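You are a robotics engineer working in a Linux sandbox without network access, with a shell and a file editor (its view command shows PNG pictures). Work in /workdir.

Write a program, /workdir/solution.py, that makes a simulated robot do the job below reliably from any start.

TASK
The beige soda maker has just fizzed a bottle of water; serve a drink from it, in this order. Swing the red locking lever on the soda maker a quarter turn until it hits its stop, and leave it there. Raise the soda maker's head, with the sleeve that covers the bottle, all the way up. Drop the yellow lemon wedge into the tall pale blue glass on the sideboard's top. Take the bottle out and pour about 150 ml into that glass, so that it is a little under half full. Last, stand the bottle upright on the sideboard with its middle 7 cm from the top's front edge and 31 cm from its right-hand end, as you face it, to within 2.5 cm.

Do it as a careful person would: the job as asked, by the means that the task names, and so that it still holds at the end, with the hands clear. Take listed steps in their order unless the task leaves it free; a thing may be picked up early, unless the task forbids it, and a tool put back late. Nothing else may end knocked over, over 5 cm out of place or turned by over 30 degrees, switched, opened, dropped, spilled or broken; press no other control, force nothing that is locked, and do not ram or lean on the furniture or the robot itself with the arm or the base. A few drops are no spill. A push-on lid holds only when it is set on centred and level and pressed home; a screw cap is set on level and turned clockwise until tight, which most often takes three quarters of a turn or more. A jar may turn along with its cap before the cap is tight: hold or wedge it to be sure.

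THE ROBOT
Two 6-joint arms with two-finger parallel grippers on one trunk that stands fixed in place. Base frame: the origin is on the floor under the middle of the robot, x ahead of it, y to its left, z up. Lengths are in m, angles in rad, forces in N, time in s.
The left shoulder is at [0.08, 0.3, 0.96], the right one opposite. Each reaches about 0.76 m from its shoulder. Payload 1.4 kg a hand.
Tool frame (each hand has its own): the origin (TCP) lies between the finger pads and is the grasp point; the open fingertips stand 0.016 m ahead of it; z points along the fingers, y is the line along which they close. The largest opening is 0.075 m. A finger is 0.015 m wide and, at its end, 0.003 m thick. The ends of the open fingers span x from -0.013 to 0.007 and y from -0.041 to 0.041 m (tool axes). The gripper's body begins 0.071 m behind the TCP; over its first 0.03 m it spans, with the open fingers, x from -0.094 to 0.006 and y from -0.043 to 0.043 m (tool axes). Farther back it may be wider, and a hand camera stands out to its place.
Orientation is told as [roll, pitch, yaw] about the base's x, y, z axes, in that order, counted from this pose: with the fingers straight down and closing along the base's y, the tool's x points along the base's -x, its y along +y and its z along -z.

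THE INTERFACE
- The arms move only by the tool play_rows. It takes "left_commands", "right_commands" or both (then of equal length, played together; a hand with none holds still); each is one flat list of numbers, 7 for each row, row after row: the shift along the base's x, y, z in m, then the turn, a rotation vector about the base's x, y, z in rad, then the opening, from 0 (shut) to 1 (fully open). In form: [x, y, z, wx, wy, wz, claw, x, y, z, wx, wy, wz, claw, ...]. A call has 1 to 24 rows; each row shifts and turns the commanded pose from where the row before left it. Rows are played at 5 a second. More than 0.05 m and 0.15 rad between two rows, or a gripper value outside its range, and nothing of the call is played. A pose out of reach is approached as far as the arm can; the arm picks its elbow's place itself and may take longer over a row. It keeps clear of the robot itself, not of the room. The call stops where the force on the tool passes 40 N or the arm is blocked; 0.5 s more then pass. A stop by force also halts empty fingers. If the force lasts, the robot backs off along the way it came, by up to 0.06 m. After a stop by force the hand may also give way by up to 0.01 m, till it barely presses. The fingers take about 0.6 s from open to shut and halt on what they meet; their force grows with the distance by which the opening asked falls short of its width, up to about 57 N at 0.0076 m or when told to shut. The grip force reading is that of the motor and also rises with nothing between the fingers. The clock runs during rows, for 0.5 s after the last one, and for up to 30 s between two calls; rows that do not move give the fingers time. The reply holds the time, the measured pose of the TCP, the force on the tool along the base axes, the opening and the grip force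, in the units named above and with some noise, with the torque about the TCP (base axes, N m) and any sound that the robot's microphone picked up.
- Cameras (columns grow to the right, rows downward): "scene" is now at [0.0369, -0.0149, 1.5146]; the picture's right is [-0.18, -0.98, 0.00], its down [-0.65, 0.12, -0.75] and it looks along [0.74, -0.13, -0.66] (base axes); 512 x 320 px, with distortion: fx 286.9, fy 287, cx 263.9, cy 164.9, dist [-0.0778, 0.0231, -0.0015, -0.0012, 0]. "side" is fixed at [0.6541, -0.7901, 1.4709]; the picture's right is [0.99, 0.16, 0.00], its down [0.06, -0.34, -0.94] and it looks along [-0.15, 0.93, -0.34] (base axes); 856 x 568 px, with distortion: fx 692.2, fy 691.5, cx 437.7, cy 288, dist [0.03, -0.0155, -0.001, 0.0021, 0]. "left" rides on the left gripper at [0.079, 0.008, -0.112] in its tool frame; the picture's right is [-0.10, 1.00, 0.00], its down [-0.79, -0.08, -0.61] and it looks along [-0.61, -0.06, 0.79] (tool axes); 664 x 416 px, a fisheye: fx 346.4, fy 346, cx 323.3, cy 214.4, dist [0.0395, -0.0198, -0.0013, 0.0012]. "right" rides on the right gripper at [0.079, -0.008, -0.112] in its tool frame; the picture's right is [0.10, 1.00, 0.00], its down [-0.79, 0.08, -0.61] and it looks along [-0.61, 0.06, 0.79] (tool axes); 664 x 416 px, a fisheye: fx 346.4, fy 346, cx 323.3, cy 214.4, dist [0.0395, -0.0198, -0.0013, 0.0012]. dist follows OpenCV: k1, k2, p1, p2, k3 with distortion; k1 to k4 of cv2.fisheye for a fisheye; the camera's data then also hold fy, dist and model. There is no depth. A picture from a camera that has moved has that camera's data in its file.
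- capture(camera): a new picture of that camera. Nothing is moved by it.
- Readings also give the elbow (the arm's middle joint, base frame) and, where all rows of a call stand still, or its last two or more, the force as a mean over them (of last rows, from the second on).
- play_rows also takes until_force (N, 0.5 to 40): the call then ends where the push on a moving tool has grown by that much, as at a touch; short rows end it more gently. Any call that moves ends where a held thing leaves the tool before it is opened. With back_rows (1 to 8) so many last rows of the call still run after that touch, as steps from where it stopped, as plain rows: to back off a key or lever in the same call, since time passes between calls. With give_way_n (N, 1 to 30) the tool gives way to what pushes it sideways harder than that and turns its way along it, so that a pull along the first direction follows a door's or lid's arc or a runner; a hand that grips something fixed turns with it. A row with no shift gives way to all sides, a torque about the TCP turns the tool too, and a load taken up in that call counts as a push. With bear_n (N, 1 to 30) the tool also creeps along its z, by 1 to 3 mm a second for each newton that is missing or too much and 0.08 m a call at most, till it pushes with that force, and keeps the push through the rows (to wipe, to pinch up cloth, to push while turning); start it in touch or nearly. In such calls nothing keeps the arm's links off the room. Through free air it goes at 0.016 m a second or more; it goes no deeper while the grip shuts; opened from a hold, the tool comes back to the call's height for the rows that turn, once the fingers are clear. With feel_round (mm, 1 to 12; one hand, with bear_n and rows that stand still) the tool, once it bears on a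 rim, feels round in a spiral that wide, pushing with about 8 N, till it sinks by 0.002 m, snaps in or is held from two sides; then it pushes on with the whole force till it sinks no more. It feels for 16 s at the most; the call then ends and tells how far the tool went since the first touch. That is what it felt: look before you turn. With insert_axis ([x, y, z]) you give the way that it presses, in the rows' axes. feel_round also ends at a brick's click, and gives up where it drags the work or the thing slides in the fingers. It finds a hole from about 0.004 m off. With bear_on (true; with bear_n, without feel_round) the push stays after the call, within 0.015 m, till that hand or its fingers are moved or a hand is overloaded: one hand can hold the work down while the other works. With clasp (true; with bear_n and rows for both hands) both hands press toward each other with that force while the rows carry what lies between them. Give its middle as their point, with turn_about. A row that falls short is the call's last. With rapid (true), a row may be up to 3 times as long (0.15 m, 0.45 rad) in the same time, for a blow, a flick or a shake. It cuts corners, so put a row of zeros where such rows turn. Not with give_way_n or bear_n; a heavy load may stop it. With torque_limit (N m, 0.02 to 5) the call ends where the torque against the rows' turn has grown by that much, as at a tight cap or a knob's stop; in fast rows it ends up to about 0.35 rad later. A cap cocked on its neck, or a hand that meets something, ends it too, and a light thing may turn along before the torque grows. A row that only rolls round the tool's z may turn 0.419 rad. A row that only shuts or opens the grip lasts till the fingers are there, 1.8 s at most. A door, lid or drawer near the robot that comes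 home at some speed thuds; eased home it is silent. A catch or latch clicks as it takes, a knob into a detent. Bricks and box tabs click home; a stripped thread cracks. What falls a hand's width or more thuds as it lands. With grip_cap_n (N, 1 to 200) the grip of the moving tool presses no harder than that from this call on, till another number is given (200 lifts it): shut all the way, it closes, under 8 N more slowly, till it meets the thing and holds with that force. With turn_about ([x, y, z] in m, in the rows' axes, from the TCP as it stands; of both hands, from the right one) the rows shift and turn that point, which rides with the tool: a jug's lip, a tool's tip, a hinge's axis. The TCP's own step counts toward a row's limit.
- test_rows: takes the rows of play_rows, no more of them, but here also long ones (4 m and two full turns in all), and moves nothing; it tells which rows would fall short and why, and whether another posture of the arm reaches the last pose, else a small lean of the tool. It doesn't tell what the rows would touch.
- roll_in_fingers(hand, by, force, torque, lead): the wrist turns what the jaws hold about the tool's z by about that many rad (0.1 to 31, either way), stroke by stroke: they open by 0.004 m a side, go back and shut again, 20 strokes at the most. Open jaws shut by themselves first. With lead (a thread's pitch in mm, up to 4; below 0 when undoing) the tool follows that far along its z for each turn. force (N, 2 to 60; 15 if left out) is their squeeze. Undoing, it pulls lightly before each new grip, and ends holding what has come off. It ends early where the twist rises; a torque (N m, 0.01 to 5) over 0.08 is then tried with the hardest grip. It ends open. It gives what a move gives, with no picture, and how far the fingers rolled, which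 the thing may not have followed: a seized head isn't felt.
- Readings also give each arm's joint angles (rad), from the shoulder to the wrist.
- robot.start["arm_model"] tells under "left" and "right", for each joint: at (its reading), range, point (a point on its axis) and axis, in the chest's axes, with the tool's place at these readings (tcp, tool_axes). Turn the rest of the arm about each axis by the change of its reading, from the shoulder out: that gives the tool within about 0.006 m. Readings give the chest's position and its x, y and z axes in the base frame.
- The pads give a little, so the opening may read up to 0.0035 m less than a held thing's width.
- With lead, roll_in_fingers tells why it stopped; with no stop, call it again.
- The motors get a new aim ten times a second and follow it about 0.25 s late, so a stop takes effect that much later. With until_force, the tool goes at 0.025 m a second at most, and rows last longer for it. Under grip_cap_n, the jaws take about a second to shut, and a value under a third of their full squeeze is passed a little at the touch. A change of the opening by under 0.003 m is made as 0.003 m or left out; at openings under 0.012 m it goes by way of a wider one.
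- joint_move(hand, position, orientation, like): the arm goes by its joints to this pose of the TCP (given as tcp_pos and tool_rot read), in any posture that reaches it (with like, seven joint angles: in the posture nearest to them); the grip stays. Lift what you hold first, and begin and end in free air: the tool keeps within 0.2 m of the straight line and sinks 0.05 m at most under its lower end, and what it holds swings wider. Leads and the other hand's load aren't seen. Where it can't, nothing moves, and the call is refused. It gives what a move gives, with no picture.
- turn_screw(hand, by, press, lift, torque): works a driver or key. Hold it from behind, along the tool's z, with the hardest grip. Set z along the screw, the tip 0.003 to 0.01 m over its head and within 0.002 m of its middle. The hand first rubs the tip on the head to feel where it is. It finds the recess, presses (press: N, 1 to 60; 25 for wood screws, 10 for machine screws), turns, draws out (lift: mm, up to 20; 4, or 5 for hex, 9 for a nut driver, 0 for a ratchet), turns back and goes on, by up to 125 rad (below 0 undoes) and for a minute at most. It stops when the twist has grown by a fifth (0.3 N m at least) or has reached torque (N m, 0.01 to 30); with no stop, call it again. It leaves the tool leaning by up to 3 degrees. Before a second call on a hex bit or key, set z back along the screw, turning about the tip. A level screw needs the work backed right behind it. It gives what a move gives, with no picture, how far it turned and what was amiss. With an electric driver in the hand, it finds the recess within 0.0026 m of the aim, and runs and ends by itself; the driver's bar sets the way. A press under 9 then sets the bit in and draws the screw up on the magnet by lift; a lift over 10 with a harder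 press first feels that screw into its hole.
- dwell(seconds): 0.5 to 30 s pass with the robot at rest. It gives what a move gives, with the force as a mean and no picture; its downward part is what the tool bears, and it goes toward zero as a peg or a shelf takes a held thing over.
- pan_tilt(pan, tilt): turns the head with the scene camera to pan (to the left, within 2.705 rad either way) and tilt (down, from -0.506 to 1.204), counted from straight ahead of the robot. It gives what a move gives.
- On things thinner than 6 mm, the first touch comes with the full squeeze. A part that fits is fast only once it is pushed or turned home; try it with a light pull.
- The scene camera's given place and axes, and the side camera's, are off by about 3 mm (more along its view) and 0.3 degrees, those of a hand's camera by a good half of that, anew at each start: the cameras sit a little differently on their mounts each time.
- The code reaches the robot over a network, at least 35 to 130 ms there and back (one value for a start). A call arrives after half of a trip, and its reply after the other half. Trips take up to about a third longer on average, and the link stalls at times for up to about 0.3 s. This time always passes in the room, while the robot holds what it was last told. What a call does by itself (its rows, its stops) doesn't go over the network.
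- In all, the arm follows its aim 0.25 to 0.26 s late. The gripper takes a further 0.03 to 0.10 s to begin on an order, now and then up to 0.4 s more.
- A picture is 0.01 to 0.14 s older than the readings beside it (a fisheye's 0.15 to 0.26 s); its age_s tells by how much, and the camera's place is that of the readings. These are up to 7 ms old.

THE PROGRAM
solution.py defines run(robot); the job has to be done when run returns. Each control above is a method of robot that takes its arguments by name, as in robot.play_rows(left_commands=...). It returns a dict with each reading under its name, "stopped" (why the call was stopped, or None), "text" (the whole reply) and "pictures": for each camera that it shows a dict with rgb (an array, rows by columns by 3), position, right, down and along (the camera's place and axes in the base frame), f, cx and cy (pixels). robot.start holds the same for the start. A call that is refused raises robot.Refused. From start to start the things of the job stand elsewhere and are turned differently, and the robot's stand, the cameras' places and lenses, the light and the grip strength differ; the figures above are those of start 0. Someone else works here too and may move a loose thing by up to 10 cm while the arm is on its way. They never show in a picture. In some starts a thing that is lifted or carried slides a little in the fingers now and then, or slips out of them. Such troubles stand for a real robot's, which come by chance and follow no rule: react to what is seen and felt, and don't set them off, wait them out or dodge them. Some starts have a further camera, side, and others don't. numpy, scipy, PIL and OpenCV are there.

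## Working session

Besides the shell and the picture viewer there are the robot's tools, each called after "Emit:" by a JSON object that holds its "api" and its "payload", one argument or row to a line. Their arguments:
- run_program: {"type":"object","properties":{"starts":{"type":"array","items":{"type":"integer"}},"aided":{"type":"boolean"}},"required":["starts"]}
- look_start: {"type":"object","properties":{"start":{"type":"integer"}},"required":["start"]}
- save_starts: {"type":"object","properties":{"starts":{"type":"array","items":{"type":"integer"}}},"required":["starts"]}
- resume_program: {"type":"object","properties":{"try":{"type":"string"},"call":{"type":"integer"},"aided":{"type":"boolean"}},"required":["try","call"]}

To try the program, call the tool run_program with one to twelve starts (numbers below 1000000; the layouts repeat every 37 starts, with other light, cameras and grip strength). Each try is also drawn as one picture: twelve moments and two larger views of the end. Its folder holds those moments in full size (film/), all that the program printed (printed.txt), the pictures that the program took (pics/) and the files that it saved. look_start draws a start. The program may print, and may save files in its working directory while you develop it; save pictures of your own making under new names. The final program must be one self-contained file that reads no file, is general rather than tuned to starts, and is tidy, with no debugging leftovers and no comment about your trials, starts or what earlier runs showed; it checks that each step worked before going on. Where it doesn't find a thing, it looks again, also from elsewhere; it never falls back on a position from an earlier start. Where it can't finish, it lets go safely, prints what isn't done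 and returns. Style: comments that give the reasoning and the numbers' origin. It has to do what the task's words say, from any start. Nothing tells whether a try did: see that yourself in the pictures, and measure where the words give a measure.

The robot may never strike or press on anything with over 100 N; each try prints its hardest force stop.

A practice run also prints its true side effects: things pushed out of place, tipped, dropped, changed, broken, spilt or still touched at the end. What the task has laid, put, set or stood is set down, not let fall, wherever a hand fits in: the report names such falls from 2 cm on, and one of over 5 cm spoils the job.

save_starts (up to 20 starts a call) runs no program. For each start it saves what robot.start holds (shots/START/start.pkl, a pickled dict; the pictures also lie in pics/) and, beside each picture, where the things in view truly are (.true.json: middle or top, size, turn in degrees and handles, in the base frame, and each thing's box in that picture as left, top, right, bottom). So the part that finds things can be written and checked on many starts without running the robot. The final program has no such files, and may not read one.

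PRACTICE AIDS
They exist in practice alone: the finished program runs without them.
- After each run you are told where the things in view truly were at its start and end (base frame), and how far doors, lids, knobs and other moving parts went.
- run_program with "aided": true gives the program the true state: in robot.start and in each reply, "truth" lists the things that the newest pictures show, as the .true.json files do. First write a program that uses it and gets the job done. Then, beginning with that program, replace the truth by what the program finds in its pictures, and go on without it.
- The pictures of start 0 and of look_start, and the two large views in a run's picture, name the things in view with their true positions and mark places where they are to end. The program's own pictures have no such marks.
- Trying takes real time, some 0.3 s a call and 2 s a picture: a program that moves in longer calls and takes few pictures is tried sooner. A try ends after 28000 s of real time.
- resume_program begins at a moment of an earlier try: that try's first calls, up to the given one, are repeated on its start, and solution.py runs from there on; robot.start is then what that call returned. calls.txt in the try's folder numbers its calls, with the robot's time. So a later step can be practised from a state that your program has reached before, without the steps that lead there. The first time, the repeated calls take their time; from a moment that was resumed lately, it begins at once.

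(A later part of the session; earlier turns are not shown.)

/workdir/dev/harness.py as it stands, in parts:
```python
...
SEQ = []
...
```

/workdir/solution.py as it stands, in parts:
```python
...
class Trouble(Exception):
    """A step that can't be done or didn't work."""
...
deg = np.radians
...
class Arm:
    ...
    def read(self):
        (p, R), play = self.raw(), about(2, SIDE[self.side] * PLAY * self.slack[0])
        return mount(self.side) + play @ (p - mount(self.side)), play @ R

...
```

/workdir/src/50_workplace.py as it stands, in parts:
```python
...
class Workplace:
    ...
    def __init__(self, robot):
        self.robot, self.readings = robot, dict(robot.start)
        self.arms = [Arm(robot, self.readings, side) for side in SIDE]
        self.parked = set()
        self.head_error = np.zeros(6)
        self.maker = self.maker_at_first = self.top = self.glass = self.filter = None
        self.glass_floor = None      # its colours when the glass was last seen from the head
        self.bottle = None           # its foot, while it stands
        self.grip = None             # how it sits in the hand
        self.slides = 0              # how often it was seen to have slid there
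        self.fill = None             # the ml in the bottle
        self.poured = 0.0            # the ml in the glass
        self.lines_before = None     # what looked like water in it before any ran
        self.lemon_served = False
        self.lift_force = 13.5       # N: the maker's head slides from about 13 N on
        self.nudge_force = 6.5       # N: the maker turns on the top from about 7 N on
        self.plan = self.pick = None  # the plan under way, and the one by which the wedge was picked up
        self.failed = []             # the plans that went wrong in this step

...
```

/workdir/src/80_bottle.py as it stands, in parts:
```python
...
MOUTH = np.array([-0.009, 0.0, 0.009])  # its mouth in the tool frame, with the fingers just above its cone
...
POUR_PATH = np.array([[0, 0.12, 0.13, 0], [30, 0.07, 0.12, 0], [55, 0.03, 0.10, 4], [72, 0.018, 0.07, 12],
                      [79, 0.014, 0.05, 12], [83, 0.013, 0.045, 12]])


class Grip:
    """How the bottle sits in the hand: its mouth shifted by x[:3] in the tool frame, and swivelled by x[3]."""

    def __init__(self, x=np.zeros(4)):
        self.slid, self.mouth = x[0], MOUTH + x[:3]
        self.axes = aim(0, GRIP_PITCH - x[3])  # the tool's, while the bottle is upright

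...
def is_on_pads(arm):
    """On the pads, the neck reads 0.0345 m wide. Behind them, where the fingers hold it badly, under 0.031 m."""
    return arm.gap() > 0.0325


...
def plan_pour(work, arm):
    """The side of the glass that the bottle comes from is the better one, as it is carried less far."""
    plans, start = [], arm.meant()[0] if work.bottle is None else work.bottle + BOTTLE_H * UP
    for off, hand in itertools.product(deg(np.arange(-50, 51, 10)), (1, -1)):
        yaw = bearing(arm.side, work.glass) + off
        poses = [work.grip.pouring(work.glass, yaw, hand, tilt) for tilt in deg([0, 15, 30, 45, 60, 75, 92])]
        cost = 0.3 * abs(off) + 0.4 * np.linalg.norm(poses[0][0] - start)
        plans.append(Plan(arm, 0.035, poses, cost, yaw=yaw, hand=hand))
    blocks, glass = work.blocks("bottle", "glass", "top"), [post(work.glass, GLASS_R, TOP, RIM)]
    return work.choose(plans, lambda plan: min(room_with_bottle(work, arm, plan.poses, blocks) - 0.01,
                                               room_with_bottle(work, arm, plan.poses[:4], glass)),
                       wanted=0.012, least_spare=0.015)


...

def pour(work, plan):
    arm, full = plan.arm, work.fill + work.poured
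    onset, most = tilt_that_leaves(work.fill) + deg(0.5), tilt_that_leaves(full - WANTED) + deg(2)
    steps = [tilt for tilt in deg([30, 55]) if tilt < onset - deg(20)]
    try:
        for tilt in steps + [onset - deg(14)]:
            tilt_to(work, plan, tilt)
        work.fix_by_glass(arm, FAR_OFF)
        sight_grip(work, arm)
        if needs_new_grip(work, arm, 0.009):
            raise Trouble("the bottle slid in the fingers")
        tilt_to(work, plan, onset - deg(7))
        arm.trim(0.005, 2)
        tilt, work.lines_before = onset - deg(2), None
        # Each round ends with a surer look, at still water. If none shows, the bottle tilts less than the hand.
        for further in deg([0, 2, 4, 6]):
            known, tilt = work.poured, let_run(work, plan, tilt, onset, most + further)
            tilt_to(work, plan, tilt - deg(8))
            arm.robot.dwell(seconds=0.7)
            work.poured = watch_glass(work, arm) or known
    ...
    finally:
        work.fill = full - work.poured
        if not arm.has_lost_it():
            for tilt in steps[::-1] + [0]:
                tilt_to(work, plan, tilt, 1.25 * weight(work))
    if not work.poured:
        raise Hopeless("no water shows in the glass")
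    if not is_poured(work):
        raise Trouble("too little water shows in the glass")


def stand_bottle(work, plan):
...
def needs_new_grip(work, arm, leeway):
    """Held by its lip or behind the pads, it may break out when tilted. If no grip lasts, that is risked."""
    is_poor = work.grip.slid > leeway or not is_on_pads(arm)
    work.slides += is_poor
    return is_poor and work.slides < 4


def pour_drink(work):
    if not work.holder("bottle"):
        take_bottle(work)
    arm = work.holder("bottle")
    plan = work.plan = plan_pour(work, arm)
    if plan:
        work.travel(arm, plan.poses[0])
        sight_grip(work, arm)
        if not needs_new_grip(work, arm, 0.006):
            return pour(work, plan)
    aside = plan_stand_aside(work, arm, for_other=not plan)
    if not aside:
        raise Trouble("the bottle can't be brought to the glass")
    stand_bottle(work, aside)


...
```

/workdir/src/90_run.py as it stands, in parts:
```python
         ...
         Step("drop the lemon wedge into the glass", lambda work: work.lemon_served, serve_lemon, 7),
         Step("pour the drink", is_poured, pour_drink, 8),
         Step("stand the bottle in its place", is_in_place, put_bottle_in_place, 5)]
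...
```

```bash
cd /workdir && cp -r src /tmp/src_057 && cat dev/sub.py && cat dev/place.py && cat dev/verify.py && python3 - <<'E'
import re
def sub(f,a,b):
    s=open(f).read(); assert s.count(a)==1,(f,a,s.count(a)); open(f,'w').write(s.replace(a,b))
f='/workdir/src/80_bottle.py'
sub(f,'''                      [79, 0.014, 0.05, 12], [83, 0.013, 0.045, 12]])
''','''                      [79, 0.014, 0.05, 12], [83, 0.013, 0.045, 12]])
# The finger's edge slants back by 56 degrees from the way that the water runs. With the bottle swivelled towards that
# edge, the stream meets it at under 42 degrees from here on, and would cling to it and miss the glass.
MOST_SWIVEL = deg(22)
''')
sub(f,'''        self.slid, self.mouth = x[0], MOUTH + x[:3]
''','''        self.slid, self.swivel, self.mouth = x[0], x[3], MOUTH + x[:3]
''')
sub(f,'''    """The side of the glass that the bottle comes from is the better one, as it is carried less far."""
''','''    """The side of the glass that the bottle comes from is the better one, unless it has swivelled there."""
''')
sub(f,'''        cost = 0.3 * abs(off) + 0.4 * np.linalg.norm(poses[0][0] - start)
''','''        cost = 0.3 * abs(off) + 0.4 * np.linalg.norm(poses[0][0] - start) + 0.2 * work.swivels[arm, hand]
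''')
sub(f,'''def pour(work, plan):
    arm, full''','''def pour(work, plan):
    """Returns False, with nothing poured and the bottle upright again, if it shifts in the fingers as it tilts."""
    arm, full''')
sub(f,'''            raise Trouble("the bottle slid in the fingers")
''','''            work.swivels[arm, plan.hand] += work.grip.swivel > MOST_SWIVEL
            return False
''')
sub(f,'''        raise Trouble("too little water shows in the glass")
''','''        raise Trouble("too little water shows in the glass")
    return True
''')
sub(f,'''    """Held by its lip or behind the pads, it may break out when tilted. If no grip lasts, that is risked."""
    is_poor = work.grip.slid > leeway or not is_on_pads(arm)
''','''    """Held by its lip or behind the pads it may break out, and swivelled it spills. If no grip lasts, that is risked."""
    is_poor = work.grip.slid > leeway or work.grip.swivel > MOST_SWIVEL or not is_on_pads(arm)
''')
sub(f,'''        if not needs_new_grip(work, arm, 0.006):
            return pour(work, plan)
''','''        if not needs_new_grip(work, arm, 0.006) and pour(work, plan):
            return
''')
sub('/workdir/src/50_workplace.py','''        self.fill = None ''','''        self.swivels = collections.Counter()  # and to have swivelled, by arm and by the way that the hand rolled
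        self.fill = None ''')
sub('/workdir/src/90_run.py','pour_drink, 8)','pour_drink, 10)')
E
./build.sh && awk 'length>120' solution.py; diff /tmp/final_057.py solution.py
```

```text
def sub(f,a,b,n=1):
    f='/workdir/src/'+f if not f.startswith('/') else f
    s=open(f).read();assert s.count(a)>=1,(f,a)
    if n==1: assert s.count(a)==1,(f,a,s.count(a))
    open(f,'w').write(s.replace(a,b))
def between(f,a,b,new):
    f='/workdir/src/'+f if not f.startswith('/') else f
    s=open(f).read();i=s.index(a);j=s.index(b,i);open(f,'w').write(s[:i]+new+s[j:])
# splits the placement error of final-build runs into: corner seen, bottle seen, and the rest
import sys,glob,json,pickle,os
sys.path[:0]=['/workdir/dev']
import numpy as np
from PIL import Image
import lib as S
LAY=pickle.load(open('/workdir/dev/layouts.pkl','rb'))
B={555:(.509,.064),556:(.479,.171),557:(.518,.068),558:(.514,.068),559:(.512,.075),560:(.516,.115),561:(.516,.166),562:(.477,.037),563:(.481,.173),564:(.514,.065),565:(.554,-.048),566:(.519,.112),
567:(.541,.023),568:(.564,.07),569:(.571,.016),570:(.523,.169),571:(.508,.061),572:(.514,.011),573:(.521,.068),574:(.516,.075),575:(.405,-.314),576:(.479,.173),577:(.518,.074),578:(.512,.064)}
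def load(p):
    c=json.load(open(p[:-4]+'.json'));c['rgb']=np.array(Image.open(p).convert('RGB'));return S.View(c)
rows=[]
for n,b in B.items():
    d=glob.glob(f'/workdir/runs/*_start{n}')[-1];L=LAY[n%37];scenes=sorted(glob.glob(d+'/pics/*scene.png'))
    m,err=S.find_maker(load(scenes[0])) or S.find_maker(load(scenes[1]))
    def sc(p):
        v=load(p);v.correct(err[:3],S.turn(err[3:]));return v
    top=S.Frame(*L['top']);goal=top.place(S.GOAL);b=np.array([*b,S.TOP])
    def loc(x): return ((top.local(x)-top.local(goal))[:2]*1000).round()
    v=sc(scenes[-2]);v.hidden|=v.cover(L['glass']+S.GLASS['clear glass'],2)
    t=S.find_top(v,m);foot=S.find_near(sc(scenes[-1]),S.BOTTLE,b,0.04)
    mk=S.Maker(*L['maker'])
    r=[loc(b),loc(t.place(S.GOAL)) if t else [np.nan]*2,loc(foot)-loc(b),loc(m.origin)-loc(mk.origin)];rows.append(np.concatenate(r))
    print(n,n%37,'true',r[0],'corner',r[1],'bottle seen',r[2],'maker seen',r[3],'yaw',t and round(np.degrees(t.yaw-top.yaw),1),round(np.degrees(top.yaw)))
print(np.nanmean(rows,0).round(1),np.nanstd(rows,0).round(1))
# verify.py RUN : amount (bottle before/after from the head, glass from the hand), and a sheet of the still looks
import sys,glob,json,pickle,os
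sys.path[:0]=['/workdir/dev']
import numpy as np, cv2
from PIL import Image
import lib as S
LAY=pickle.load(open('/workdir/dev/layouts.pkl','rb'))
def load(p):
    c=json.load(open(p[:-4]+'.json'));c['rgb']=np.array(Image.open(p).convert('RGB'));return S.View(c)
tiles=[]
for d in sorted(glob.glob(f'/workdir/runs/{sys.argv[1]}_start*')):
    n=int(d.split('start')[-1]);L=LAY[n%37];P=sorted(glob.glob(d+'/pics/*.png'))
    scenes=[p for p in P if 'scene' in p];hands=[p for p in P if 'left' in p or 'right' in p]
    def rolled(p):
        c=json.load(open(p[:-4]+'.json'));return abs(c['right'][2])>0.85 and c['position'][2]<1.13
    last=load(scenes[-1]);m,err=S.find_maker(load(scenes[0])) or S.find_maker(load(scenes[1]))
    def sc(p):
        v=load(p);v.correct(err[:3],S.turn(err[3:]));return v
    last=sc(scenes[-1]);top=S.Frame(*L['top']);goal=top.place(S.GOAL)
    foot=S.find_near(last,S.BOTTLE,goal,0.04)
    st=np.arange(-0.12,0.12,0.008);spots=np.array([L['glass']+[a,b,0] for a in st for b in st])
    spots=spots[np.linalg.norm((spots-goal)[:,:2],axis=1)>0.076]
    still=[p for p in hands if rolled(p)][-1]
    before=[p for p in scenes if p<still]
    glass=S.find_glass(sc(before[-1]),spots)
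    if glass is None: glass=S.find_glass(last,spots)
    full=None
    for p in before[::-1]:
        v=sc(p);f=S.find_near(v,S.BOTTLE,m.place(S.BASE_TOP*S.UP),0.05)
        full=f is not None and S.bottle_holds(v,f)
        if full: break
    left=foot is not None and S.bottle_holds(last,foot)
    v=load(still);g=S.moved({**S.GLASS,**S.GLASS_INSIDE},glass)
    fit=S.camera_error(v,g,0.015,0.06);v.correct(fit.x[:3],S.turn(fit.x[3:6]))
    fit=S.slight_error(v,S.moved(S.GLASS,glass));v.correct(fit.x[:3],S.turn(fit.x[3:6]))
    ml,s=S.water_lines(v,glass)
    print(n,f"bottle {full and round(full)} -> {left and round(left)} = {full and left and round(full-left)}; glass {ml[s.argmax()]:.0f} ml (score {s.max():.2f}, fit {fit.score:.2f}) {os.path.basename(still)} printed: {open(d+'/printed.txt').read().strip()[:150]}")
    # glass seen square-on, with ticks at 120, 150, 180 ml
    side=np.cross(S.UP,S.level(glass-v.eye));near=-S.level(glass-v.eye)
    zs=np.arange(S.RIM+0.01,S.TOP-0.01,-0.0005);us=np.arange(-0.045,0.045,0.0005)
    r=S.glass_inside(zs)[:,None]
    Q=glass+zs[:,None,None]*S.UP-us[None,:,None]*side+np.sqrt(np.maximum(r*r-us[None]**2,0))[...,None]*near
    im=v.sample(v.pixel(Q),v.rgb).astype(float);im=np.clip((im-im.mean())*2.2+128,0,255).astype(np.uint8).copy()
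    for a,c in((120,(255,0,0)),(150,(0,200,0)),(180,(255,0,0))):
        y=int(np.abs(S.glass_holds(zs)-a).argmin());cv2.line(im,(0,y),(22,y),c,1);cv2.line(im,(158,y),(180,y),c,1)
    cv2.putText(im,str(n),(2,12),0,0.45,(255,255,0),1);tiles.append(im)
while len(tiles)%6: tiles.append(0*tiles[0])
Image.fromarray(np.vstack([np.hstack(tiles[k:k+6]) for k in range(0,len(tiles),6)])).save('/workdir/v/a.png')
built
    """Held by its lip or behind the pads it may break out, and swivelled it spills. If no grip lasts, that is risked."""
1194a1195
>         self.swivels = collections.Counter()  # and to have swivelled, by arm and by the way that the hand rolled
2003a2005,2007
> # The finger's edge slants back by 56 degrees from the way that the water runs. With the bottle swivelled towards that
> # edge, the stream meets it at under 42 degrees from here on, and would cling to it and miss the glass.
> MOST_SWIVEL = deg(22)
2010c2014
<         self.slid, self.mouth = x[0], MOUTH + x[:3]
---
>         self.slid, self.swivel, self.mouth = x[0], x[3], MOUTH + x[:3]
2066c2070
<     """The side of the glass that the bottle comes from is the better one, as it is carried less far."""
---
>     """The side of the glass that the bottle comes from is the better one, unless it has swivelled there."""
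2071c2075
<         cost = 0.3 * abs(off) + 0.4 * np.linalg.norm(poses[0][0] - start)
---
>         cost = 0.3 * abs(off) + 0.4 * np.linalg.norm(poses[0][0] - start) + 0.2 * work.swivels[arm, hand]
2181a2186
>     """Returns False, with nothing poured and the bottle upright again, if it shifts in the fingers as it tilts."""
2191c2196,2197
<             raise Trouble("the bottle slid in the fingers")
---
>             work.swivels[arm, plan.hand] += work.grip.swivel > MOST_SWIVEL
>             return False
2212a2219
>     return True
2258,2259c2265,2266
<     """Held by its lip or behind the pads, it may break out when tilted. If no grip lasts, that is risked."""
<     is_poor = work.grip.slid > leeway or not is_on_pads(arm)
---
>     """Held by its lip or behind the pads it may break out, and swivelled it spills. If no grip lasts, that is risked."""
>     is_poor = work.grip.slid > leeway or work.grip.swivel > MOST_SWIVEL or not is_on_pads(arm)
2272,2273c2279,2280
<         if not needs_new_grip(work, arm, 0.006):
<             return pour(work, plan)
---
>         if not needs_new_grip(work, arm, 0.006) and pour(work, plan):
>             return
2304c2311
<          Step("pour the drink", is_poured, pour_drink, 8),
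---
>          Step("pour the drink", is_poured, pour_drink, 10),
```

```bash
cd /workdir && python3 - <<'E'
import sys; sys.path.insert(0,'dev')
from sub import sub
sub('80_bottle.py','''    """Held by its lip or behind the pads it may break out, and swivelled it spills. If no grip lasts, that is risked."""''','''    """Held by its lip or behind the pads, it may break out; swivelled, it spills. If no grip lasts, that is risked."""''')
E
cat > dev/extra.py <<'E'
# test only: the first pour is turned further, so that the bottle swivels, and is always broken off
_pour = pour
_pours = [0]
def pour(work, plan):
    global MOST_SWIVEL
    _pours[0] += 1
    if _pours[0] > 1: return _pour(work, plan)
    old = POUR_PATH.copy(); POUR_PATH[3:, 3] = 20; MOST_SWIVEL = -1
    try: return _pour(work, plan)
    finally:
        POUR_PATH[:] = old; MOST_SWIVEL = deg(22); SEQ.append(f"[forced {plan.arm.side[0]}{plan.hand} swivel {np.degrees(work.grip.swivel):.0f}]")
E
./build.sh && awk 'length>120' solution.py; ./build.sh dev/harness.py
```

```text
built
built
```

Emit:
{"api": "run_program", "payload": {
  "starts": [567,560,523,402,436,399,455,418,445,25,588,564]
}}

```text
start 567: the program ran to its end; ended at 221 s after 167 calls; force stops 0; side effects: none; picture: runs/059_start567/film.png
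truly, at the start (base frame, m): soda maker catch middle [0.688, -0.098, 1.176], turned to 0.0 degrees (shut 0.0, open 90.0); soda maker head middle [0.691, -0.025, 1.132], slid to 0.135 (shut 0.0, open 0.138); lemon wedge middle [0.678, 0.201, 0.867], turned 106.0 degrees; tall glass middle [0.595, -0.182, 0.925], turned 84.0 degrees; soda bottle middle [0.691, -0.025, 0.989], turned 135.0 degrees; sideboard top [1.04, 0.53, 0.86], turned 135.0 degrees; lid middle [0.636, -0.354, 0.868], turned 135.0 degrees; linen cupboard drawer middle [0.653, -0.017, 0.733], slid to 0.0 (shut 0.0, open 0.304)
truly, at the end (base frame, m): soda maker catch middle [0.68, -0.098, 1.176], turned to 90.0 degrees (shut 0.0, open 90.0); soda maker head middle [0.689, -0.025, 1.267], slid to 0.0001 (shut 0.0, open 0.138); lemon wedge middle [0.599, -0.175, 0.876], turned -22.0 degrees; tall glass middle [0.595, -0.182, 0.925], turned 84.0 degrees; soda bottle middle [0.551, 0.019, 0.975], turned 137.0 degrees; sideboard top [1.04, 0.53, 0.86], turned 135.0 degrees
truly, parts that move: soda maker catch turns from 0 (shut) to 90 (open) degrees: 0 at the start, 0 to 90 on the way, 90 at the end; soda maker head slides from 0 (shut) to 138 (open) mm: 135 at the start, 0 to 135 on the way, 0.1 at the end; linen cupboard drawer slides from 0 (shut) to 304 (open) mm: 0 at the start, 0 to 0 on the way, 0 at the end; fizz button slides from 0 (shut) to 3 (open) mm: -0 at the start, -0 to -0 on the way, -0 at the end; filter spigot turns from 0 (shut) to 60 (open) degrees: 0 at the start, 0 to 0 on the way, 0 at the end; dispenser knob turns from 0 (shut) to 360 (open) degrees: 0 at the start, 0 to 0 on the way, 0 at the end
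swing26 squee44 lift_77 serve116 [forced l1 swivel 8] pour_164 pour_207 put_b221 | seen 148 ml, bottle 392 -> 244 w1646

start 560: the program ran to its end; ended at 234 s after 177 calls; force stops 0; side effects: none; picture: runs/059_start560/film.png
truly, at the start (base frame, m): soda maker catch middle [0.706, 0.006, 1.176], turned to 0.0 degrees (shut 0.0, open 90.0); soda maker head middle [0.657, 0.059, 1.132], slid to 0.135 (shut 0.0, open 0.138); lemon wedge middle [0.529, 0.091, 0.867], turned 88.0 degrees; tall glass middle [0.546, -0.105, 0.925], turned 180.0 degrees; soda bottle middle [0.656, 0.059, 0.989], turned 180.0 degrees; sideboard top [0.511, 0.81, 0.86], turned -180.0 degrees; filter spigot middle [0.644, 0.319, 1.044], turned to 0.0 degrees (shut 0.0, open 60.0); linen cupboard drawer middle [0.624, 0.15, 0.733], slid to 0.0 (shut 0.0, open 0.304); water filter middle [0.734, 0.319, 0.99], turned -90.0 degrees; filter reservoir middle [0.756, 0.319, 1.145], turned -90.0 degrees; fizz button middle [0.661, 0.059, 1.159], slid to -0.0 (shut 0.0, open 0.003); dispenser knob middle [0.606, 0.67, 1.026], turned to 0.0 degrees (shut 0.0, open 360.0)
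truly, at the end (base frame, m): soda maker catch middle [0.7, 0.001, 1.176], turned to 90.0 degrees (shut 0.0, open 90.0); soda maker head middle [0.655, 0.06, 1.267], slid to 0.0001 (shut 0.0, open 0.138); lemon wedge middle [0.55, -0.104, 0.876], turned 137.0 degrees; tall glass middle [0.546, -0.105, 0.925], turned 180.0 degrees; soda bottle middle [0.52, 0.112, 0.975], turned 178.0 degrees; sideboard top [0.511, 0.81, 0.86], turned -180.0 degrees; dispenser knob middle [0.606, 0.67, 1.026], turned to 0.0 degrees (shut 0.0, open 360.0); filter spigot middle [0.644, 0.319, 1.044], turned to 0.0 degrees (shut 0.0, open 60.0); cereal dispenser middle [0.676, 0.67, 1.035], turned -90.0 degrees
truly, parts that move: soda maker catch turns from 0 (shut) to 90 (open) degrees: 0 at the start, 0 to 90 on the way, 90 at the end; soda maker head slides from 0 (shut) to 138 (open) mm: 135 at the start, 0 to 135 on the way, 0.1 at the end; filter spigot turns from 0 (shut) to 60 (open) degrees: 0 at the start, 0 to 0 on the way, 0 at the end; linen cupboard drawer slides from 0 (shut) to 304 (open) mm: 0 at the start, 0 to 0 on the way, 0 at the end; fizz button slides from 0 (shut) to 3 (open) mm: -0 at the start, -0 to -0 on the way, -0 at the end; dispenser knob turns from 0 (shut) to 360 (open) degrees: 0 at the start, 0 to 0 on the way, 0 at the end
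swing23 squee46 lift_81 serve116 [forced r-1 swivel 17] pour_160 pour_210 put_b234 | seen 141 ml, bottle 399 -> 251 w1810

start 523: the program ran to its end; ended at 234 s after 176 calls; force stops 0; side effects: none; picture: runs/059_start523/film.png
truly, at the start (base frame, m): soda maker catch middle [0.706, 0.006, 1.176], turned to 0.0 degrees (shut 0.0, open 90.0); soda maker head middle [0.657, 0.059, 1.132], slid to 0.135 (shut 0.0, open 0.138); lemon wedge middle [0.529, 0.091, 0.867], turned 88.0 degrees; tall glass middle [0.546, -0.105, 0.925], turned 180.0 degrees; soda bottle middle [0.656, 0.059, 0.989], turned 180.0 degrees; sideboard top [0.511, 0.81, 0.86], turned -180.0 degrees; filter spigot middle [0.644, 0.319, 1.044], turned to 0.0 degrees (shut 0.0, open 60.0); linen cupboard drawer middle [0.624, 0.15, 0.733], slid to 0.0 (shut 0.0, open 0.304); water filter middle [0.734, 0.319, 0.99], turned -90.0 degrees; filter reservoir middle [0.756, 0.319, 1.145], turned -90.0 degrees; fizz button middle [0.661, 0.059, 1.159], slid to -0.0 (shut 0.0, open 0.003); dispenser knob middle [0.606, 0.67, 1.026], turned to 0.0 degrees (shut 0.0, open 360.0)
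truly, at the end (base frame, m): soda maker catch middle [0.697, 0.002, 1.176], turned to 90.0 degrees (shut 0.0, open 90.0); soda maker head middle [0.653, 0.061, 1.267], slid to 0.0001 (shut 0.0, open 0.138); lemon wedge middle [0.548, -0.101, 0.876], turned 166.0 degrees; tall glass middle [0.546, -0.105, 0.925], turned 180.0 degrees; soda bottle middle [0.51, 0.105, 0.975], turned 177.0 degrees; sideboard top [0.511, 0.81, 0.86], turned -180.0 degrees; dispenser knob middle [0.606, 0.67, 1.026], turned to 0.0 degrees (shut 0.0, open 360.0); filter spigot middle [0.644, 0.319, 1.044], turned to 0.0 degrees (shut 0.0, open 60.0); cereal dispenser middle [0.676, 0.67, 1.035], turned -90.0 degrees
truly, parts that move: soda maker catch turns from 0 (shut) to 90 (open) degrees: 0 at the start, 0 to 90 on the way, 90 at the end; soda maker head slides from 0 (shut) to 138 (open) mm: 135 at the start, 0 to 135 on the way, 0.1 at the end; filter spigot turns from 0 (shut) to 60 (open) degrees: 0 at the start, 0 to 0 on the way, 0 at the end; linen cupboard drawer slides from 0 (shut) to 304 (open) mm: 0 at the start, 0 to 0 on the way, 0 at the end; fizz button slides from 0 (shut) to 3 (open) mm: -0 at the start, -0 to -0 on the way, -0 at the end; dispenser knob turns from 0 (shut) to 360 (open) degrees: 0 at the start, 0 to 0 on the way, 0 at the end
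swing25 squee48 lift_82 serve118 [forced r-1 swivel 35] pour_161 pour_210 put_b234 | seen 147 ml, bottle 397 -> 241 w1557

start 402: the program ran to its end; ended at 236 s after 178 calls; force stops 0; side effects: none; picture: runs/059_start402/film.png
truly, at the start (base frame, m): soda maker catch middle [0.706, 0.008, 1.176], turned to 0.0 degrees (shut 0.0, open 90.0); soda maker head middle [0.657, 0.061, 1.132], slid to 0.135 (shut 0.0, open 0.138); lemon wedge middle [0.512, 0.126, 0.867], turned -153.0 degrees; tall glass middle [0.578, -0.266, 0.925], turned -115.0 degrees; soda bottle middle [0.656, 0.061, 0.989], turned 180.0 degrees; sideboard top [0.511, 0.66, 0.86], turned -180.0 degrees; filter spigot middle [0.644, 0.321, 1.044], turned to 0.0 degrees (shut 0.0, open 60.0); dispenser knob middle [0.606, 0.52, 1.026], turned to 0.0 degrees (shut 0.0, open 360.0); water filter middle [0.734, 0.321, 0.99], turned -90.0 degrees; cereal dispenser middle [0.676, 0.52, 1.035], turned -90.0 degrees; linen cupboard drawer middle [0.624, 0.0, 0.733], slid to 0.0 (shut 0.0, open 0.304); filter reservoir middle [0.756, 0.321, 1.145], turned -90.0 degrees; fizz button middle [0.661, 0.061, 1.159], slid to -0.0 (shut 0.0, open 0.003)
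truly, at the end (base frame, m): soda maker catch middle [0.697, 0.004, 1.176], turned to 90.0 degrees (shut 0.0, open 90.0); soda maker head middle [0.654, 0.063, 1.267], slid to 0.0001 (shut 0.0, open 0.138); lemon wedge middle [0.579, -0.258, 0.876], turned -171.0 degrees; tall glass middle [0.578, -0.266, 0.925], turned -115.0 degrees; soda bottle middle [0.52, -0.028, 0.975], turned 166.0 degrees; sideboard top [0.511, 0.66, 0.86], turned -180.0 degrees; dispenser knob middle [0.606, 0.52, 1.026], turned to 0.0 degrees (shut 0.0, open 360.0); ice button middle [0.502, 0.81, 0.96], slid to -0.0 (shut 0.0, open 0.003); cereal dispenser middle [0.676, 0.52, 1.035], turned -90.0 degrees; ice maker lid middle [0.607, 0.87, 1.065], turned to -0.0 degrees (shut 0.0, open 86.0)
truly, parts that move: soda maker catch turns from 0 (shut) to 90 (open) degrees: 0 at the start, 0 to 90 on the way, 90 at the end; soda maker head slides from 0 (shut) to 138 (open) mm: 135 at the start, 0 to 135 on the way, 0.1 at the end; filter spigot turns from 0 (shut) to 60 (open) degrees: 0 at the start, 0 to 0 on the way, 0 at the end; dispenser knob turns from 0 (shut) to 360 (open) degrees: 0 at the start, 0 to 0 on the way, 0 at the end; linen cupboard drawer slides from 0 (shut) to 304 (open) mm: 0 at the start, 0 to 0 on the way, 0 at the end; fizz button slides from 0 (shut) to 3 (open) mm: -0 at the start, -0 to -0 on the way, -0 at the end; ice maker lid turns from 0 (shut) to 86 (open) degrees: -0 at the start, -0 to -0 on the way, -0 at the end; ice button slides from 0 (shut) to 3 (open) mm: -0 at the start, -0 to -0 on the way, -0 at the end
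swing28 squee48 lift_82 serve119 pour_drink!(the right hand was stopped: stopped in row 15 (right hand): the arm was blocked; the commanded pose is now the measured one) [forced r-1 swivel 34] pour_165 pour_drink!(the right hand was stopped: stopped in row 7 (right hand): the arm was blocked; the commanded pose is now the measured one) pour_214 put_b235 | seen 148 ml, bottle 394 -> 251 w1537

start 436: the program ran to its end; ended at 233 s after 175 calls; force stops 0; side effects: none; picture: runs/059_start436/film.png
truly, at the start (base frame, m): soda maker catch middle [0.706, 0.032, 1.176], turned to 0.0 degrees (shut 0.0, open 90.0); soda maker head middle [0.657, 0.085, 1.132], slid to 0.135 (shut 0.0, open 0.138); lemon wedge middle [0.512, 0.323, 0.867], turned -36.0 degrees; tall glass middle [0.576, -0.115, 0.925], turned 34.0 degrees; soda bottle middle [0.656, 0.085, 0.989], turned 180.0 degrees; sideboard top [0.511, 0.71, 0.86], turned -180.0 degrees; filter spigot middle [0.644, 0.345, 1.044], turned to 0.0 degrees (shut 0.0, open 60.0); linen cupboard drawer middle [0.624, 0.05, 0.733], slid to 0.0 (shut 0.0, open 0.304); dispenser knob middle [0.606, 0.57, 1.026], turned to 0.0 degrees (shut 0.0, open 360.0); water filter middle [0.734, 0.345, 0.99], turned -90.0 degrees; cereal dispenser middle [0.676, 0.57, 1.035], turned -90.0 degrees; fizz button middle [0.661, 0.085, 1.159], slid to -0.0 (shut 0.0, open 0.003); filter reservoir middle [0.756, 0.345, 1.145], turned -90.0 degrees
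truly, at the end (base frame, m): soda maker catch middle [0.695, 0.027, 1.176], turned to 90.0 degrees (shut 0.0, open 90.0); soda maker head middle [0.651, 0.085, 1.267], slid to 0.0001 (shut 0.0, open 0.138); lemon wedge middle [0.585, -0.108, 0.876], turned -55.0 degrees; tall glass middle [0.576, -0.115, 0.925], turned 34.0 degrees; soda bottle middle [0.523, 0.019, 0.975], turned 165.0 degrees; sideboard top [0.511, 0.71, 0.86], turned -180.0 degrees; dispenser knob middle [0.606, 0.57, 1.026], turned to 0.0 degrees (shut 0.0, open 360.0); cereal dispenser middle [0.676, 0.57, 1.035], turned -90.0 degrees; filter spigot middle [0.644, 0.345, 1.044], turned to 0.0 degrees (shut 0.0, open 60.0)
truly, parts that move: soda maker catch turns from 0 (shut) to 90 (open) degrees: 0 at the start, 0 to 90 on the way, 90 at the end; soda maker head slides from 0 (shut) to 138 (open) mm: 135 at the start, 0 to 135 on the way, 0.1 at the end; filter spigot turns from 0 (shut) to 60 (open) degrees: 0 at the start, 0 to 0 on the way, 0 at the end; linen cupboard drawer slides from 0 (shut) to 304 (open) mm: 0 at the start, 0 to 0 on the way, 0 at the end; dispenser knob turns from 0 (shut) to 360 (open) degrees: 0 at the start, 0 to 0 on the way, 0 at the end; fizz button slides from 0 (shut) to 3 (open) mm: -0 at the start, -0 to -0 on the way, -0 at the end; ice button slides from 0 (shut) to 3 (open) mm: -0 at the start, -0 to -0 on the way, -0 at the end; china cupboard drawer slides from 0 (shut) to 304 (open) mm: 0 at the start, 0 to 0 on the way, 0 at the end
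swing24 squee46 lift_79 serve119 [forced r-1 swivel 19] pour_163 pour_213 put_b233 | seen 156 ml, bottle 397 -> 237 w1892

start 399: the program ran to its end; ended at 234 s after 170 calls; force stops 0; side effects: none; picture: runs/059_start399/film.png
truly, at the start (base frame, m): soda maker catch middle [0.706, 0.032, 1.176], turned to 0.0 degrees (shut 0.0, open 90.0); soda maker head middle [0.657, 0.085, 1.132], slid to 0.135 (shut 0.0, open 0.138); lemon wedge middle [0.512, 0.323, 0.867], turned -36.0 degrees; tall glass middle [0.576, -0.115, 0.925], turned 34.0 degrees; soda bottle middle [0.656, 0.085, 0.989], turned 180.0 degrees; filter spigot middle [0.644, 0.345, 1.044], turned to 0.0 degrees (shut 0.0, open 60.0); linen cupboard drawer middle [0.624, 0.05, 0.733], slid to 0.0 (shut 0.0, open 0.304); dispenser knob middle [0.606, 0.57, 1.026], turned to 0.0 degrees (shut 0.0, open 360.0); water filter middle [0.734, 0.345, 0.99], turned -90.0 degrees; cereal dispenser middle [0.676, 0.57, 1.035], turned -90.0 degrees; fizz button middle [0.661, 0.085, 1.159], slid to -0.0 (shut 0.0, open 0.003); filter reservoir middle [0.756, 0.345, 1.145], turned -90.0 degrees
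truly, at the end (base frame, m): soda maker catch middle [0.698, 0.028, 1.176], turned to 90.0 degrees (shut 0.0, open 90.0); soda maker head middle [0.654, 0.086, 1.267], slid to 0.0001 (shut 0.0, open 0.138); lemon wedge middle [0.585, -0.108, 0.876], turned -52.0 degrees; tall glass middle [0.576, -0.115, 0.925], turned 34.0 degrees; soda bottle middle [0.522, 0.022, 0.975], turned 167.0 degrees; sideboard top [0.511, 0.71, 0.86], turned -180.0 degrees; dispenser knob middle [0.606, 0.57, 1.026], turned to 0.0 degrees (shut 0.0, open 360.0); cereal dispenser middle [0.676, 0.57, 1.035], turned -90.0 degrees; filter spigot middle [0.644, 0.345, 1.044], turned to 0.0 degrees (shut 0.0, open 60.0)
truly, parts that move: soda maker catch turns from 0 (shut) to 90 (open) degrees: 0 at the start, 0 to 90 on the way, 90 at the end; soda maker head slides from 0 (shut) to 138 (open) mm: 135 at the start, 0 to 135 on the way, 0.1 at the end; filter spigot turns from 0 (shut) to 60 (open) degrees: 0 at the start, 0 to 0 on the way, 0 at the end; linen cupboard drawer slides from 0 (shut) to 304 (open) mm: 0 at the start, 0 to 0 on the way, 0 at the end; dispenser knob turns from 0 (shut) to 360 (open) degrees: 0 at the start, 0 to 0 on the way, 0 at the end; fizz button slides from 0 (shut) to 3 (open) mm: -0 at the start, -0 to -0 on the way, -0 at the end; ice button slides from 0 (shut) to 3 (open) mm: -0 at the start, -0 to -0 on the way, -0 at the end; china cupboard drawer slides from 0 (shut) to 304 (open) mm: 0 at the start, 0 to 0 on the way, 0 at the end
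swing26 squee49 lift_84 serve121 [forced r-1 swivel 1] pour_168 pour_214 put_b233 | seen 141 ml, bottle 399 -> 265 w1640

start 455: the program ran to its end; ended at 474 s after 300 calls; force stops 0; side effects: none; picture: runs/059_start455/film.png
truly, at the start (base frame, m): soda maker catch middle [0.742, 0.067, 1.176], turned to 0.0 degrees (shut 0.0, open 90.0); soda maker head middle [0.693, 0.12, 1.132], slid to 0.135 (shut 0.0, open 0.138); lemon wedge middle [0.481, 0.21, 0.867], turned -44.0 degrees; tall glass middle [0.648, -0.136, 0.925], turned -67.0 degrees; soda bottle middle [0.692, 0.12, 0.989], turned 180.0 degrees; sideboard top [0.511, 0.81, 0.86], turned -180.0 degrees; linen cupboard drawer middle [0.624, 0.15, 0.733], slid to 0.0 (shut 0.0, open 0.304); filter spigot middle [0.68, 0.38, 1.044], turned to 0.0 degrees (shut 0.0, open 60.0); water filter middle [0.77, 0.38, 0.99], turned -90.0 degrees; fizz button middle [0.697, 0.12, 1.159], slid to -0.0 (shut 0.0, open 0.003); dispenser knob middle [0.606, 0.67, 1.026], turned to 0.0 degrees (shut 0.0, open 360.0)
truly, at the end (base frame, m): soda maker catch middle [0.719, 0.091, 1.176], turned to 89.9 degrees (shut 0.0, open 90.0); soda maker head middle [0.689, 0.158, 1.267], slid to 0.0001 (shut 0.0, open 0.138); lemon wedge middle [0.648, -0.142, 0.876], turned 11.0 degrees; tall glass middle [0.648, -0.136, 0.925], turned -66.0 degrees; soda bottle middle [0.517, 0.109, 0.975], turned 143.0 degrees; sideboard top [0.511, 0.81, 0.86], turned -180.0 degrees; dispenser knob middle [0.606, 0.67, 1.026], turned to 0.0 degrees (shut 0.0, open 360.0)
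truly, parts that move: soda maker catch turns from 0 (shut) to 90 (open) degrees: 0 at the start, 0 to 90 on the way, 89.9 at the end; soda maker head slides from 0 (shut) to 138 (open) mm: 135 at the start, 0 to 135 on the way, 0.1 at the end; linen cupboard drawer slides from 0 (shut) to 304 (open) mm: 0 at the start, 0 to 0 on the way, 0 at the end; filter spigot turns from 0 (shut) to 60 (open) degrees: 0 at the start, 0 to 0 on the way, 0 at the end; fizz button slides from 0 (shut) to 3 (open) mm: -0 at the start, -0 to -0 on the way, -0 at the end; dispenser knob turns from 0 (shut) to 360 (open) degrees: 0 at the start, 0 to 0 on the way, 0 at the end
swing_lever!(the left arm is shorter than it reads) swing74 swing_lever!(the left arm is shorter than it reads) swing134 swing165 squee186 lift_214 serve_lemon!(the lemon wedge isn't where it was seen) serve261 serve292 pour_321 pour_drink!(the right hand was stopped: stopped in row 7 (right hand): the arm was blocked; the commanded pose is now the measured one) [forced r-1 swivel 37] pour_366 pour_drink!(the right hand was stopped: stopped in row 6 (right hand): the arm was blocked; the commanded pose is now the measured one) pour_408 put_bottle_in_place!(the right hand was stopped with its load: stopped (right hand): the held thing left the tool; the commanded pose is now the measured one) put_bottle_in_place!(the left hand was stopped: stopped in row 6 (left hand): the held thing left the tool; the commanded pose is now the measured one) put_b474 | seen 139 ml, bottle 392 -> 265 w2894

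start 418: the program ran to its end; ended at 361 s after 250 calls; force stops 0; side effects: none; picture: runs/059_start418/film.png
truly, at the start (base frame, m): soda maker catch middle [0.742, 0.067, 1.176], turned to 0.0 degrees (shut 0.0, open 90.0); soda maker head middle [0.693, 0.12, 1.132], slid to 0.135 (shut 0.0, open 0.138); lemon wedge middle [0.481, 0.21, 0.867], turned -44.0 degrees; tall glass middle [0.648, -0.136, 0.925], turned -67.0 degrees; soda bottle middle [0.692, 0.12, 0.989], turned 180.0 degrees; linen cupboard drawer middle [0.624, 0.15, 0.733], slid to 0.0 (shut 0.0, open 0.304); filter spigot middle [0.68, 0.38, 1.044], turned to 0.0 degrees (shut 0.0, open 60.0); water filter middle [0.77, 0.38, 0.99], turned -90.0 degrees; fizz button middle [0.697, 0.12, 1.159], slid to -0.0 (shut 0.0, open 0.003); dispenser knob middle [0.606, 0.67, 1.026], turned to 0.0 degrees (shut 0.0, open 360.0)
truly, at the end (base frame, m): soda maker catch middle [0.714, 0.096, 1.176], turned to 90.0 degrees (shut 0.0, open 90.0); soda maker head middle [0.688, 0.164, 1.267], slid to 0.0001 (shut 0.0, open 0.138); lemon wedge middle [0.652, -0.139, 0.876], turned 8.0 degrees; tall glass middle [0.648, -0.136, 0.925], turned -67.0 degrees; soda bottle middle [0.523, 0.118, 0.975], turned 147.0 degrees; dispenser knob middle [0.606, 0.67, 1.026], turned to 0.0 degrees (shut 0.0, open 360.0)
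truly, parts that move: soda maker catch turns from 0 (shut) to 90 (open) degrees: 0 at the start, 0 to 90 on the way, 90 at the end; soda maker head slides from 0 (shut) to 138 (open) mm: 135 at the start, 0 to 135 on the way, 0.1 at the end; linen cupboard drawer slides from 0 (shut) to 304 (open) mm: 0 at the start, 0 to 0 on the way, 0 at the end; filter spigot turns from 0 (shut) to 60 (open) degrees: 0 at the start, 0 to 0 on the way, 0 at the end; fizz button slides from 0 (shut) to 3 (open) mm: -0 at the start, -0 to -0 on the way, -0 at the end; dispenser knob turns from 0 (shut) to 360 (open) degrees: 0 at the start, 0 to 0 on the way, 0 at the end
swing_lever!(the left arm is shorter than it reads) swing70 swing91 swing107 squee127 lift_152 serve187 serve219 pour_247 pour_drink!(the right hand was stopped: stopped in row 7 (right hand): the arm was blocked; the commanded pose is now the measured one) [forced r-1 swivel 31] pour_293 pour_338 put_b360 | seen 145 ml, bottle 397 -> 268 w2327

start 445: the program ran to its end; ended at 234 s after 169 calls; force stops 0; side effects: none; picture: runs/059_start445/film.png
truly, at the start (base frame, m): soda maker catch middle [0.636, -0.047, 1.176], turned to 0.0 degrees (shut 0.0, open 90.0); soda maker head middle [0.639, 0.026, 1.132], slid to 0.135 (shut 0.0, open 0.138); lemon wedge middle [0.645, 0.27, 0.867], turned 21.0 degrees; tall glass middle [0.452, 0.057, 0.925], turned 174.0 degrees; soda bottle middle [0.638, 0.026, 0.989], turned 135.0 degrees; sideboard top [0.969, 0.671, 0.86], turned 135.0 degrees; lid middle [0.566, -0.212, 0.868], turned 135.0 degrees; linen cupboard drawer middle [0.583, 0.124, 0.733], slid to 0.0 (shut 0.0, open 0.304); soda maker middle [0.67, -0.006, 1.08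], turned -135.0 degrees
truly, at the end (base frame, m): soda maker catch middle [0.625, -0.047, 1.176], turned to 90.0 degrees (shut 0.0, open 90.0); soda maker head middle [0.631, 0.026, 1.267], slid to 0.0001 (shut 0.0, open 0.138); lemon wedge middle [0.437, 0.048, 0.876], turned 125.0 degrees; tall glass middle [0.452, 0.057, 0.925], turned 174.0 degrees; soda bottle middle [0.48, 0.173, 0.975], turned 150.0 degrees; sideboard top [0.969, 0.671, 0.86], turned 135.0 degrees
truly, parts that move: soda maker catch turns from 0 (shut) to 90 (open) degrees: 0 at the start, 0 to 90 on the way, 90 at the end; soda maker head slides from 0 (shut) to 138 (open) mm: 135 at the start, 0 to 135 on the way, 0.1 at the end; linen cupboard drawer slides from 0 (shut) to 304 (open) mm: 0 at the start, 0 to 0 on the way, 0 at the end; fizz button slides from 0 (shut) to 3 (open) mm: -0 at the start, -0 to -0 on the way, -0 at the end; filter spigot turns from 0 (shut) to 60 (open) degrees: 0 at the start, 0 to 0 on the way, 0 at the end; dispenser knob turns from 0 (shut) to 360 (open) degrees: 0 at the start, 0 to 0 on the way, 0 at the end
swing28 squee49 lift_82 serve122 [forced l-1 swivel 11] pour_165 pour_212 put_b234 | seen 144 ml, bottle 399 -> 256 w1789

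start 25: the program ran to its end; ended at 220 s after 170 calls; force stops 0; side effects: none; picture: runs/059_start25/film.png
truly, at the start (base frame, m): soda maker catch middle [0.658, -0.21, 1.176], turned to 0.0 degrees (shut 0.0, open 90.0); soda maker head middle [0.661, -0.138, 1.132], slid to 0.135 (shut 0.0, open 0.138); lemon wedge middle [0.635, 0.124, 0.867], turned -160.0 degrees; tall glass middle [0.359, -0.231, 0.925], turned 45.0 degrees; soda bottle middle [0.66, -0.137, 0.989], turned 135.0 degrees; sideboard top [0.969, 0.53, 0.86], turned 135.0 degrees; lid middle [0.566, -0.354, 0.868], turned 135.0 degrees; soda maker middle [0.692, -0.169, 1.08], turned -135.0 degrees; linen cupboard drawer middle [0.583, -0.017, 0.733], slid to 0.0 (shut 0.0, open 0.304); fizz button middle [0.664, -0.141, 1.159], slid to -0.0 (shut 0.0, open 0.003)
truly, at the end (base frame, m): soda maker catch middle [0.65, -0.21, 1.176], turned to 90.0 degrees (shut 0.0, open 90.0); soda maker head middle [0.657, -0.137, 1.267], slid to 0.0001 (shut 0.0, open 0.138); lemon wedge middle [0.36, -0.232, 0.876], turned 126.0 degrees; tall glass middle [0.359, -0.231, 0.925], turned 45.0 degrees; soda bottle middle [0.476, 0.032, 0.975], turned 163.0 degrees; sideboard top [0.969, 0.53, 0.86], turned 135.0 degrees
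truly, parts that move: soda maker catch turns from 0 (shut) to 90 (open) degrees: 0 at the start, 0 to 90 on the way, 90 at the end; soda maker head slides from 0 (shut) to 138 (open) mm: 135 at the start, 0 to 135 on the way, 0.1 at the end; linen cupboard drawer slides from 0 (shut) to 304 (open) mm: 0 at the start, 0 to 0 on the way, 0 at the end; fizz button slides from 0 (shut) to 3 (open) mm: -0 at the start, -0 to -0 on the way, -0 at the end; filter spigot turns from 0 (shut) to 60 (open) degrees: 0 at the start, 0 to 0 on the way, 0 at the end; dispenser knob turns from 0 (shut) to 360 (open) degrees: 0 at the start, 0 to 0 on the way, 0 at the end
swing25 squee46 lift_76 serve115 [forced r-1 swivel 8] pour_159 pour_203 put_b220 | seen 147 ml, bottle 401 -> 251 w1763

start 588: the program ran to its end; ended at 282 s after 223 calls; force stops 0; side effects: none; picture: runs/059_start588/film.png
truly, at the start (base frame, m): soda maker catch middle [0.671, -0.082, 1.176], turned to 0.0 degrees (shut 0.0, open 90.0); soda maker head middle [0.674, -0.009, 1.132], slid to 0.135 (shut 0.0, open 0.138); lemon wedge middle [0.706, 0.146, 0.867], turned 135.0 degrees; tall glass middle [0.463, -0.097, 0.925], turned 92.0 degrees; soda bottle middle [0.673, -0.008, 0.989], turned 135.0 degrees; sideboard top [0.969, 0.671, 0.86], turned 135.0 degrees; lid middle [0.566, -0.212, 0.868], turned 135.0 degrees; linen cupboard drawer middle [0.583, 0.124, 0.733], slid to 0.0 (shut 0.0, open 0.304)
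truly, at the end (base frame, m): soda maker catch middle [0.663, -0.081, 1.176], turned to 90.0 degrees (shut 0.0, open 90.0); soda maker head middle [0.671, -0.008, 1.267], slid to 0.0001 (shut 0.0, open 0.138); lemon wedge middle [0.469, -0.095, 0.876], turned 130.0 degrees; tall glass middle [0.463, -0.097, 0.925], turned 92.0 degrees; soda bottle middle [0.49, 0.172, 0.975], turned 179.0 degrees; sideboard top [0.969, 0.671, 0.86], turned 135.0 degrees
truly, parts that move: soda maker catch turns from 0 (shut) to 90 (open) degrees: 0 at the start, 0 to 90 on the way, 90 at the end; soda maker head slides from 0 (shut) to 138 (open) mm: 135 at the start, 0 to 135 on the way, 0.1 at the end; linen cupboard drawer slides from 0 (shut) to 304 (open) mm: 0 at the start, 0 to 0 on the way, 0 at the end; fizz button slides from 0 (shut) to 3 (open) mm: -0 at the start, -0 to -0 on the way, -0 at the end; filter spigot turns from 0 (shut) to 60 (open) degrees: 0 at the start, 0 to 0 on the way, 0 at the end; dispenser knob turns from 0 (shut) to 360 (open) degrees: 0 at the start, 0 to 0 on the way, 0 at the end
swing27 squee47 lift_80 serve117 pour_drink!(the left hand was stopped with its load: stopped (left hand): the held thing left the tool; the commanded pose is now the measured one) [forced r-1 swivel 25] pour_182 pour_234 put_b253 put_b281 | seen 144 ml, bottle 392 -> 244 w1836

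start 564: the program ran to its end; ended at 262 s after 196 calls; force stops 0; side effects: none; picture: runs/059_start564/film.png
truly, at the start (base frame, m): soda maker catch middle [0.706, 0.086, 1.176], turned to 0.0 degrees (shut 0.0, open 90.0); soda maker head middle [0.657, 0.139, 1.132], slid to 0.135 (shut 0.0, open 0.138); lemon wedge middle [0.49, 0.38, 0.867], turned 96.0 degrees; tall glass middle [0.621, -0.039, 0.925], turned -69.0 degrees; soda bottle middle [0.656, 0.139, 0.989], turned 180.0 degrees; sideboard top [0.511, 0.76, 0.86], turned -180.0 degrees; filter spigot middle [0.644, 0.399, 1.044], turned to 0.0 degrees (shut 0.0, open 60.0); linen cupboard drawer middle [0.624, 0.1, 0.733], slid to 0.0 (shut 0.0, open 0.304); water filter middle [0.734, 0.399, 0.99], turned -90.0 degrees; dispenser knob middle [0.606, 0.62, 1.026], turned to 0.0 degrees (shut 0.0, open 360.0); fizz button middle [0.661, 0.139, 1.159], slid to -0.0 (shut 0.0, open 0.003); soda maker middle [0.701, 0.139, 1.08], turned -90.0 degrees; cereal dispenser middle [0.676, 0.62, 1.035], turned -90.0 degrees; filter reservoir middle [0.756, 0.399, 1.145], turned -90.0 degrees
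truly, at the end (base frame, m): soda maker catch middle [0.699, 0.082, 1.176], turned to 89.6 degrees (shut 0.0, open 90.0); soda maker head middle [0.655, 0.14, 1.267], slid to 0.0001 (shut 0.0, open 0.138); lemon wedge middle [0.62, -0.044, 0.876], turned 103.0 degrees; tall glass middle [0.621, -0.039, 0.925], turned -69.0 degrees; soda bottle middle [0.511, 0.061, 0.975], turned 173.0 degrees; sideboard top [0.511, 0.76, 0.86], turned -180.0 degrees; dispenser knob middle [0.606, 0.62, 1.026], turned to 0.0 degrees (shut 0.0, open 360.0); filter spigot middle [0.644, 0.399, 1.044], turned to 0.0 degrees (shut 0.0, open 60.0)
truly, parts that move: soda maker catch turns from 0 (shut) to 90 (open) degrees: 0 at the start, 0 to 90 on the way, 89.6 at the end; soda maker head slides from 0 (shut) to 138 (open) mm: 135 at the start, 0 to 135 on the way, 0.1 at the end; filter spigot turns from 0 (shut) to 60 (open) degrees: 0 at the start, 0 to 0 on the way, 0 at the end; linen cupboard drawer slides from 0 (shut) to 304 (open) mm: 0 at the start, 0 to 0 on the way, 0 at the end; dispenser knob turns from 0 (shut) to 360 (open) degrees: 0 at the start, 0 to 0 on the way, 0 at the end; fizz button slides from 0 (shut) to 3 (open) mm: -0 at the start, -0 to -0 on the way, -0 at the end; ice button slides from 0 (shut) to 3 (open) mm: -0 at the start, -0 to -0 on the way, -0 at the end; china cupboard drawer slides from 0 (shut) to 304 (open) mm: 0 at the start, 0 to 0 on the way, 0 at the end
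swing25 swing43 squee62 lift_94 serve_lemon!(the left hand was stopped: stopped in row 4 (left hand): the held thing left the tool; the commanded pose is now the measured one) serve156 [forced l1 swivel 14] pour_200 pour_243 put_b262 | seen 148 ml, bottle 401 -> 244 w1740
```

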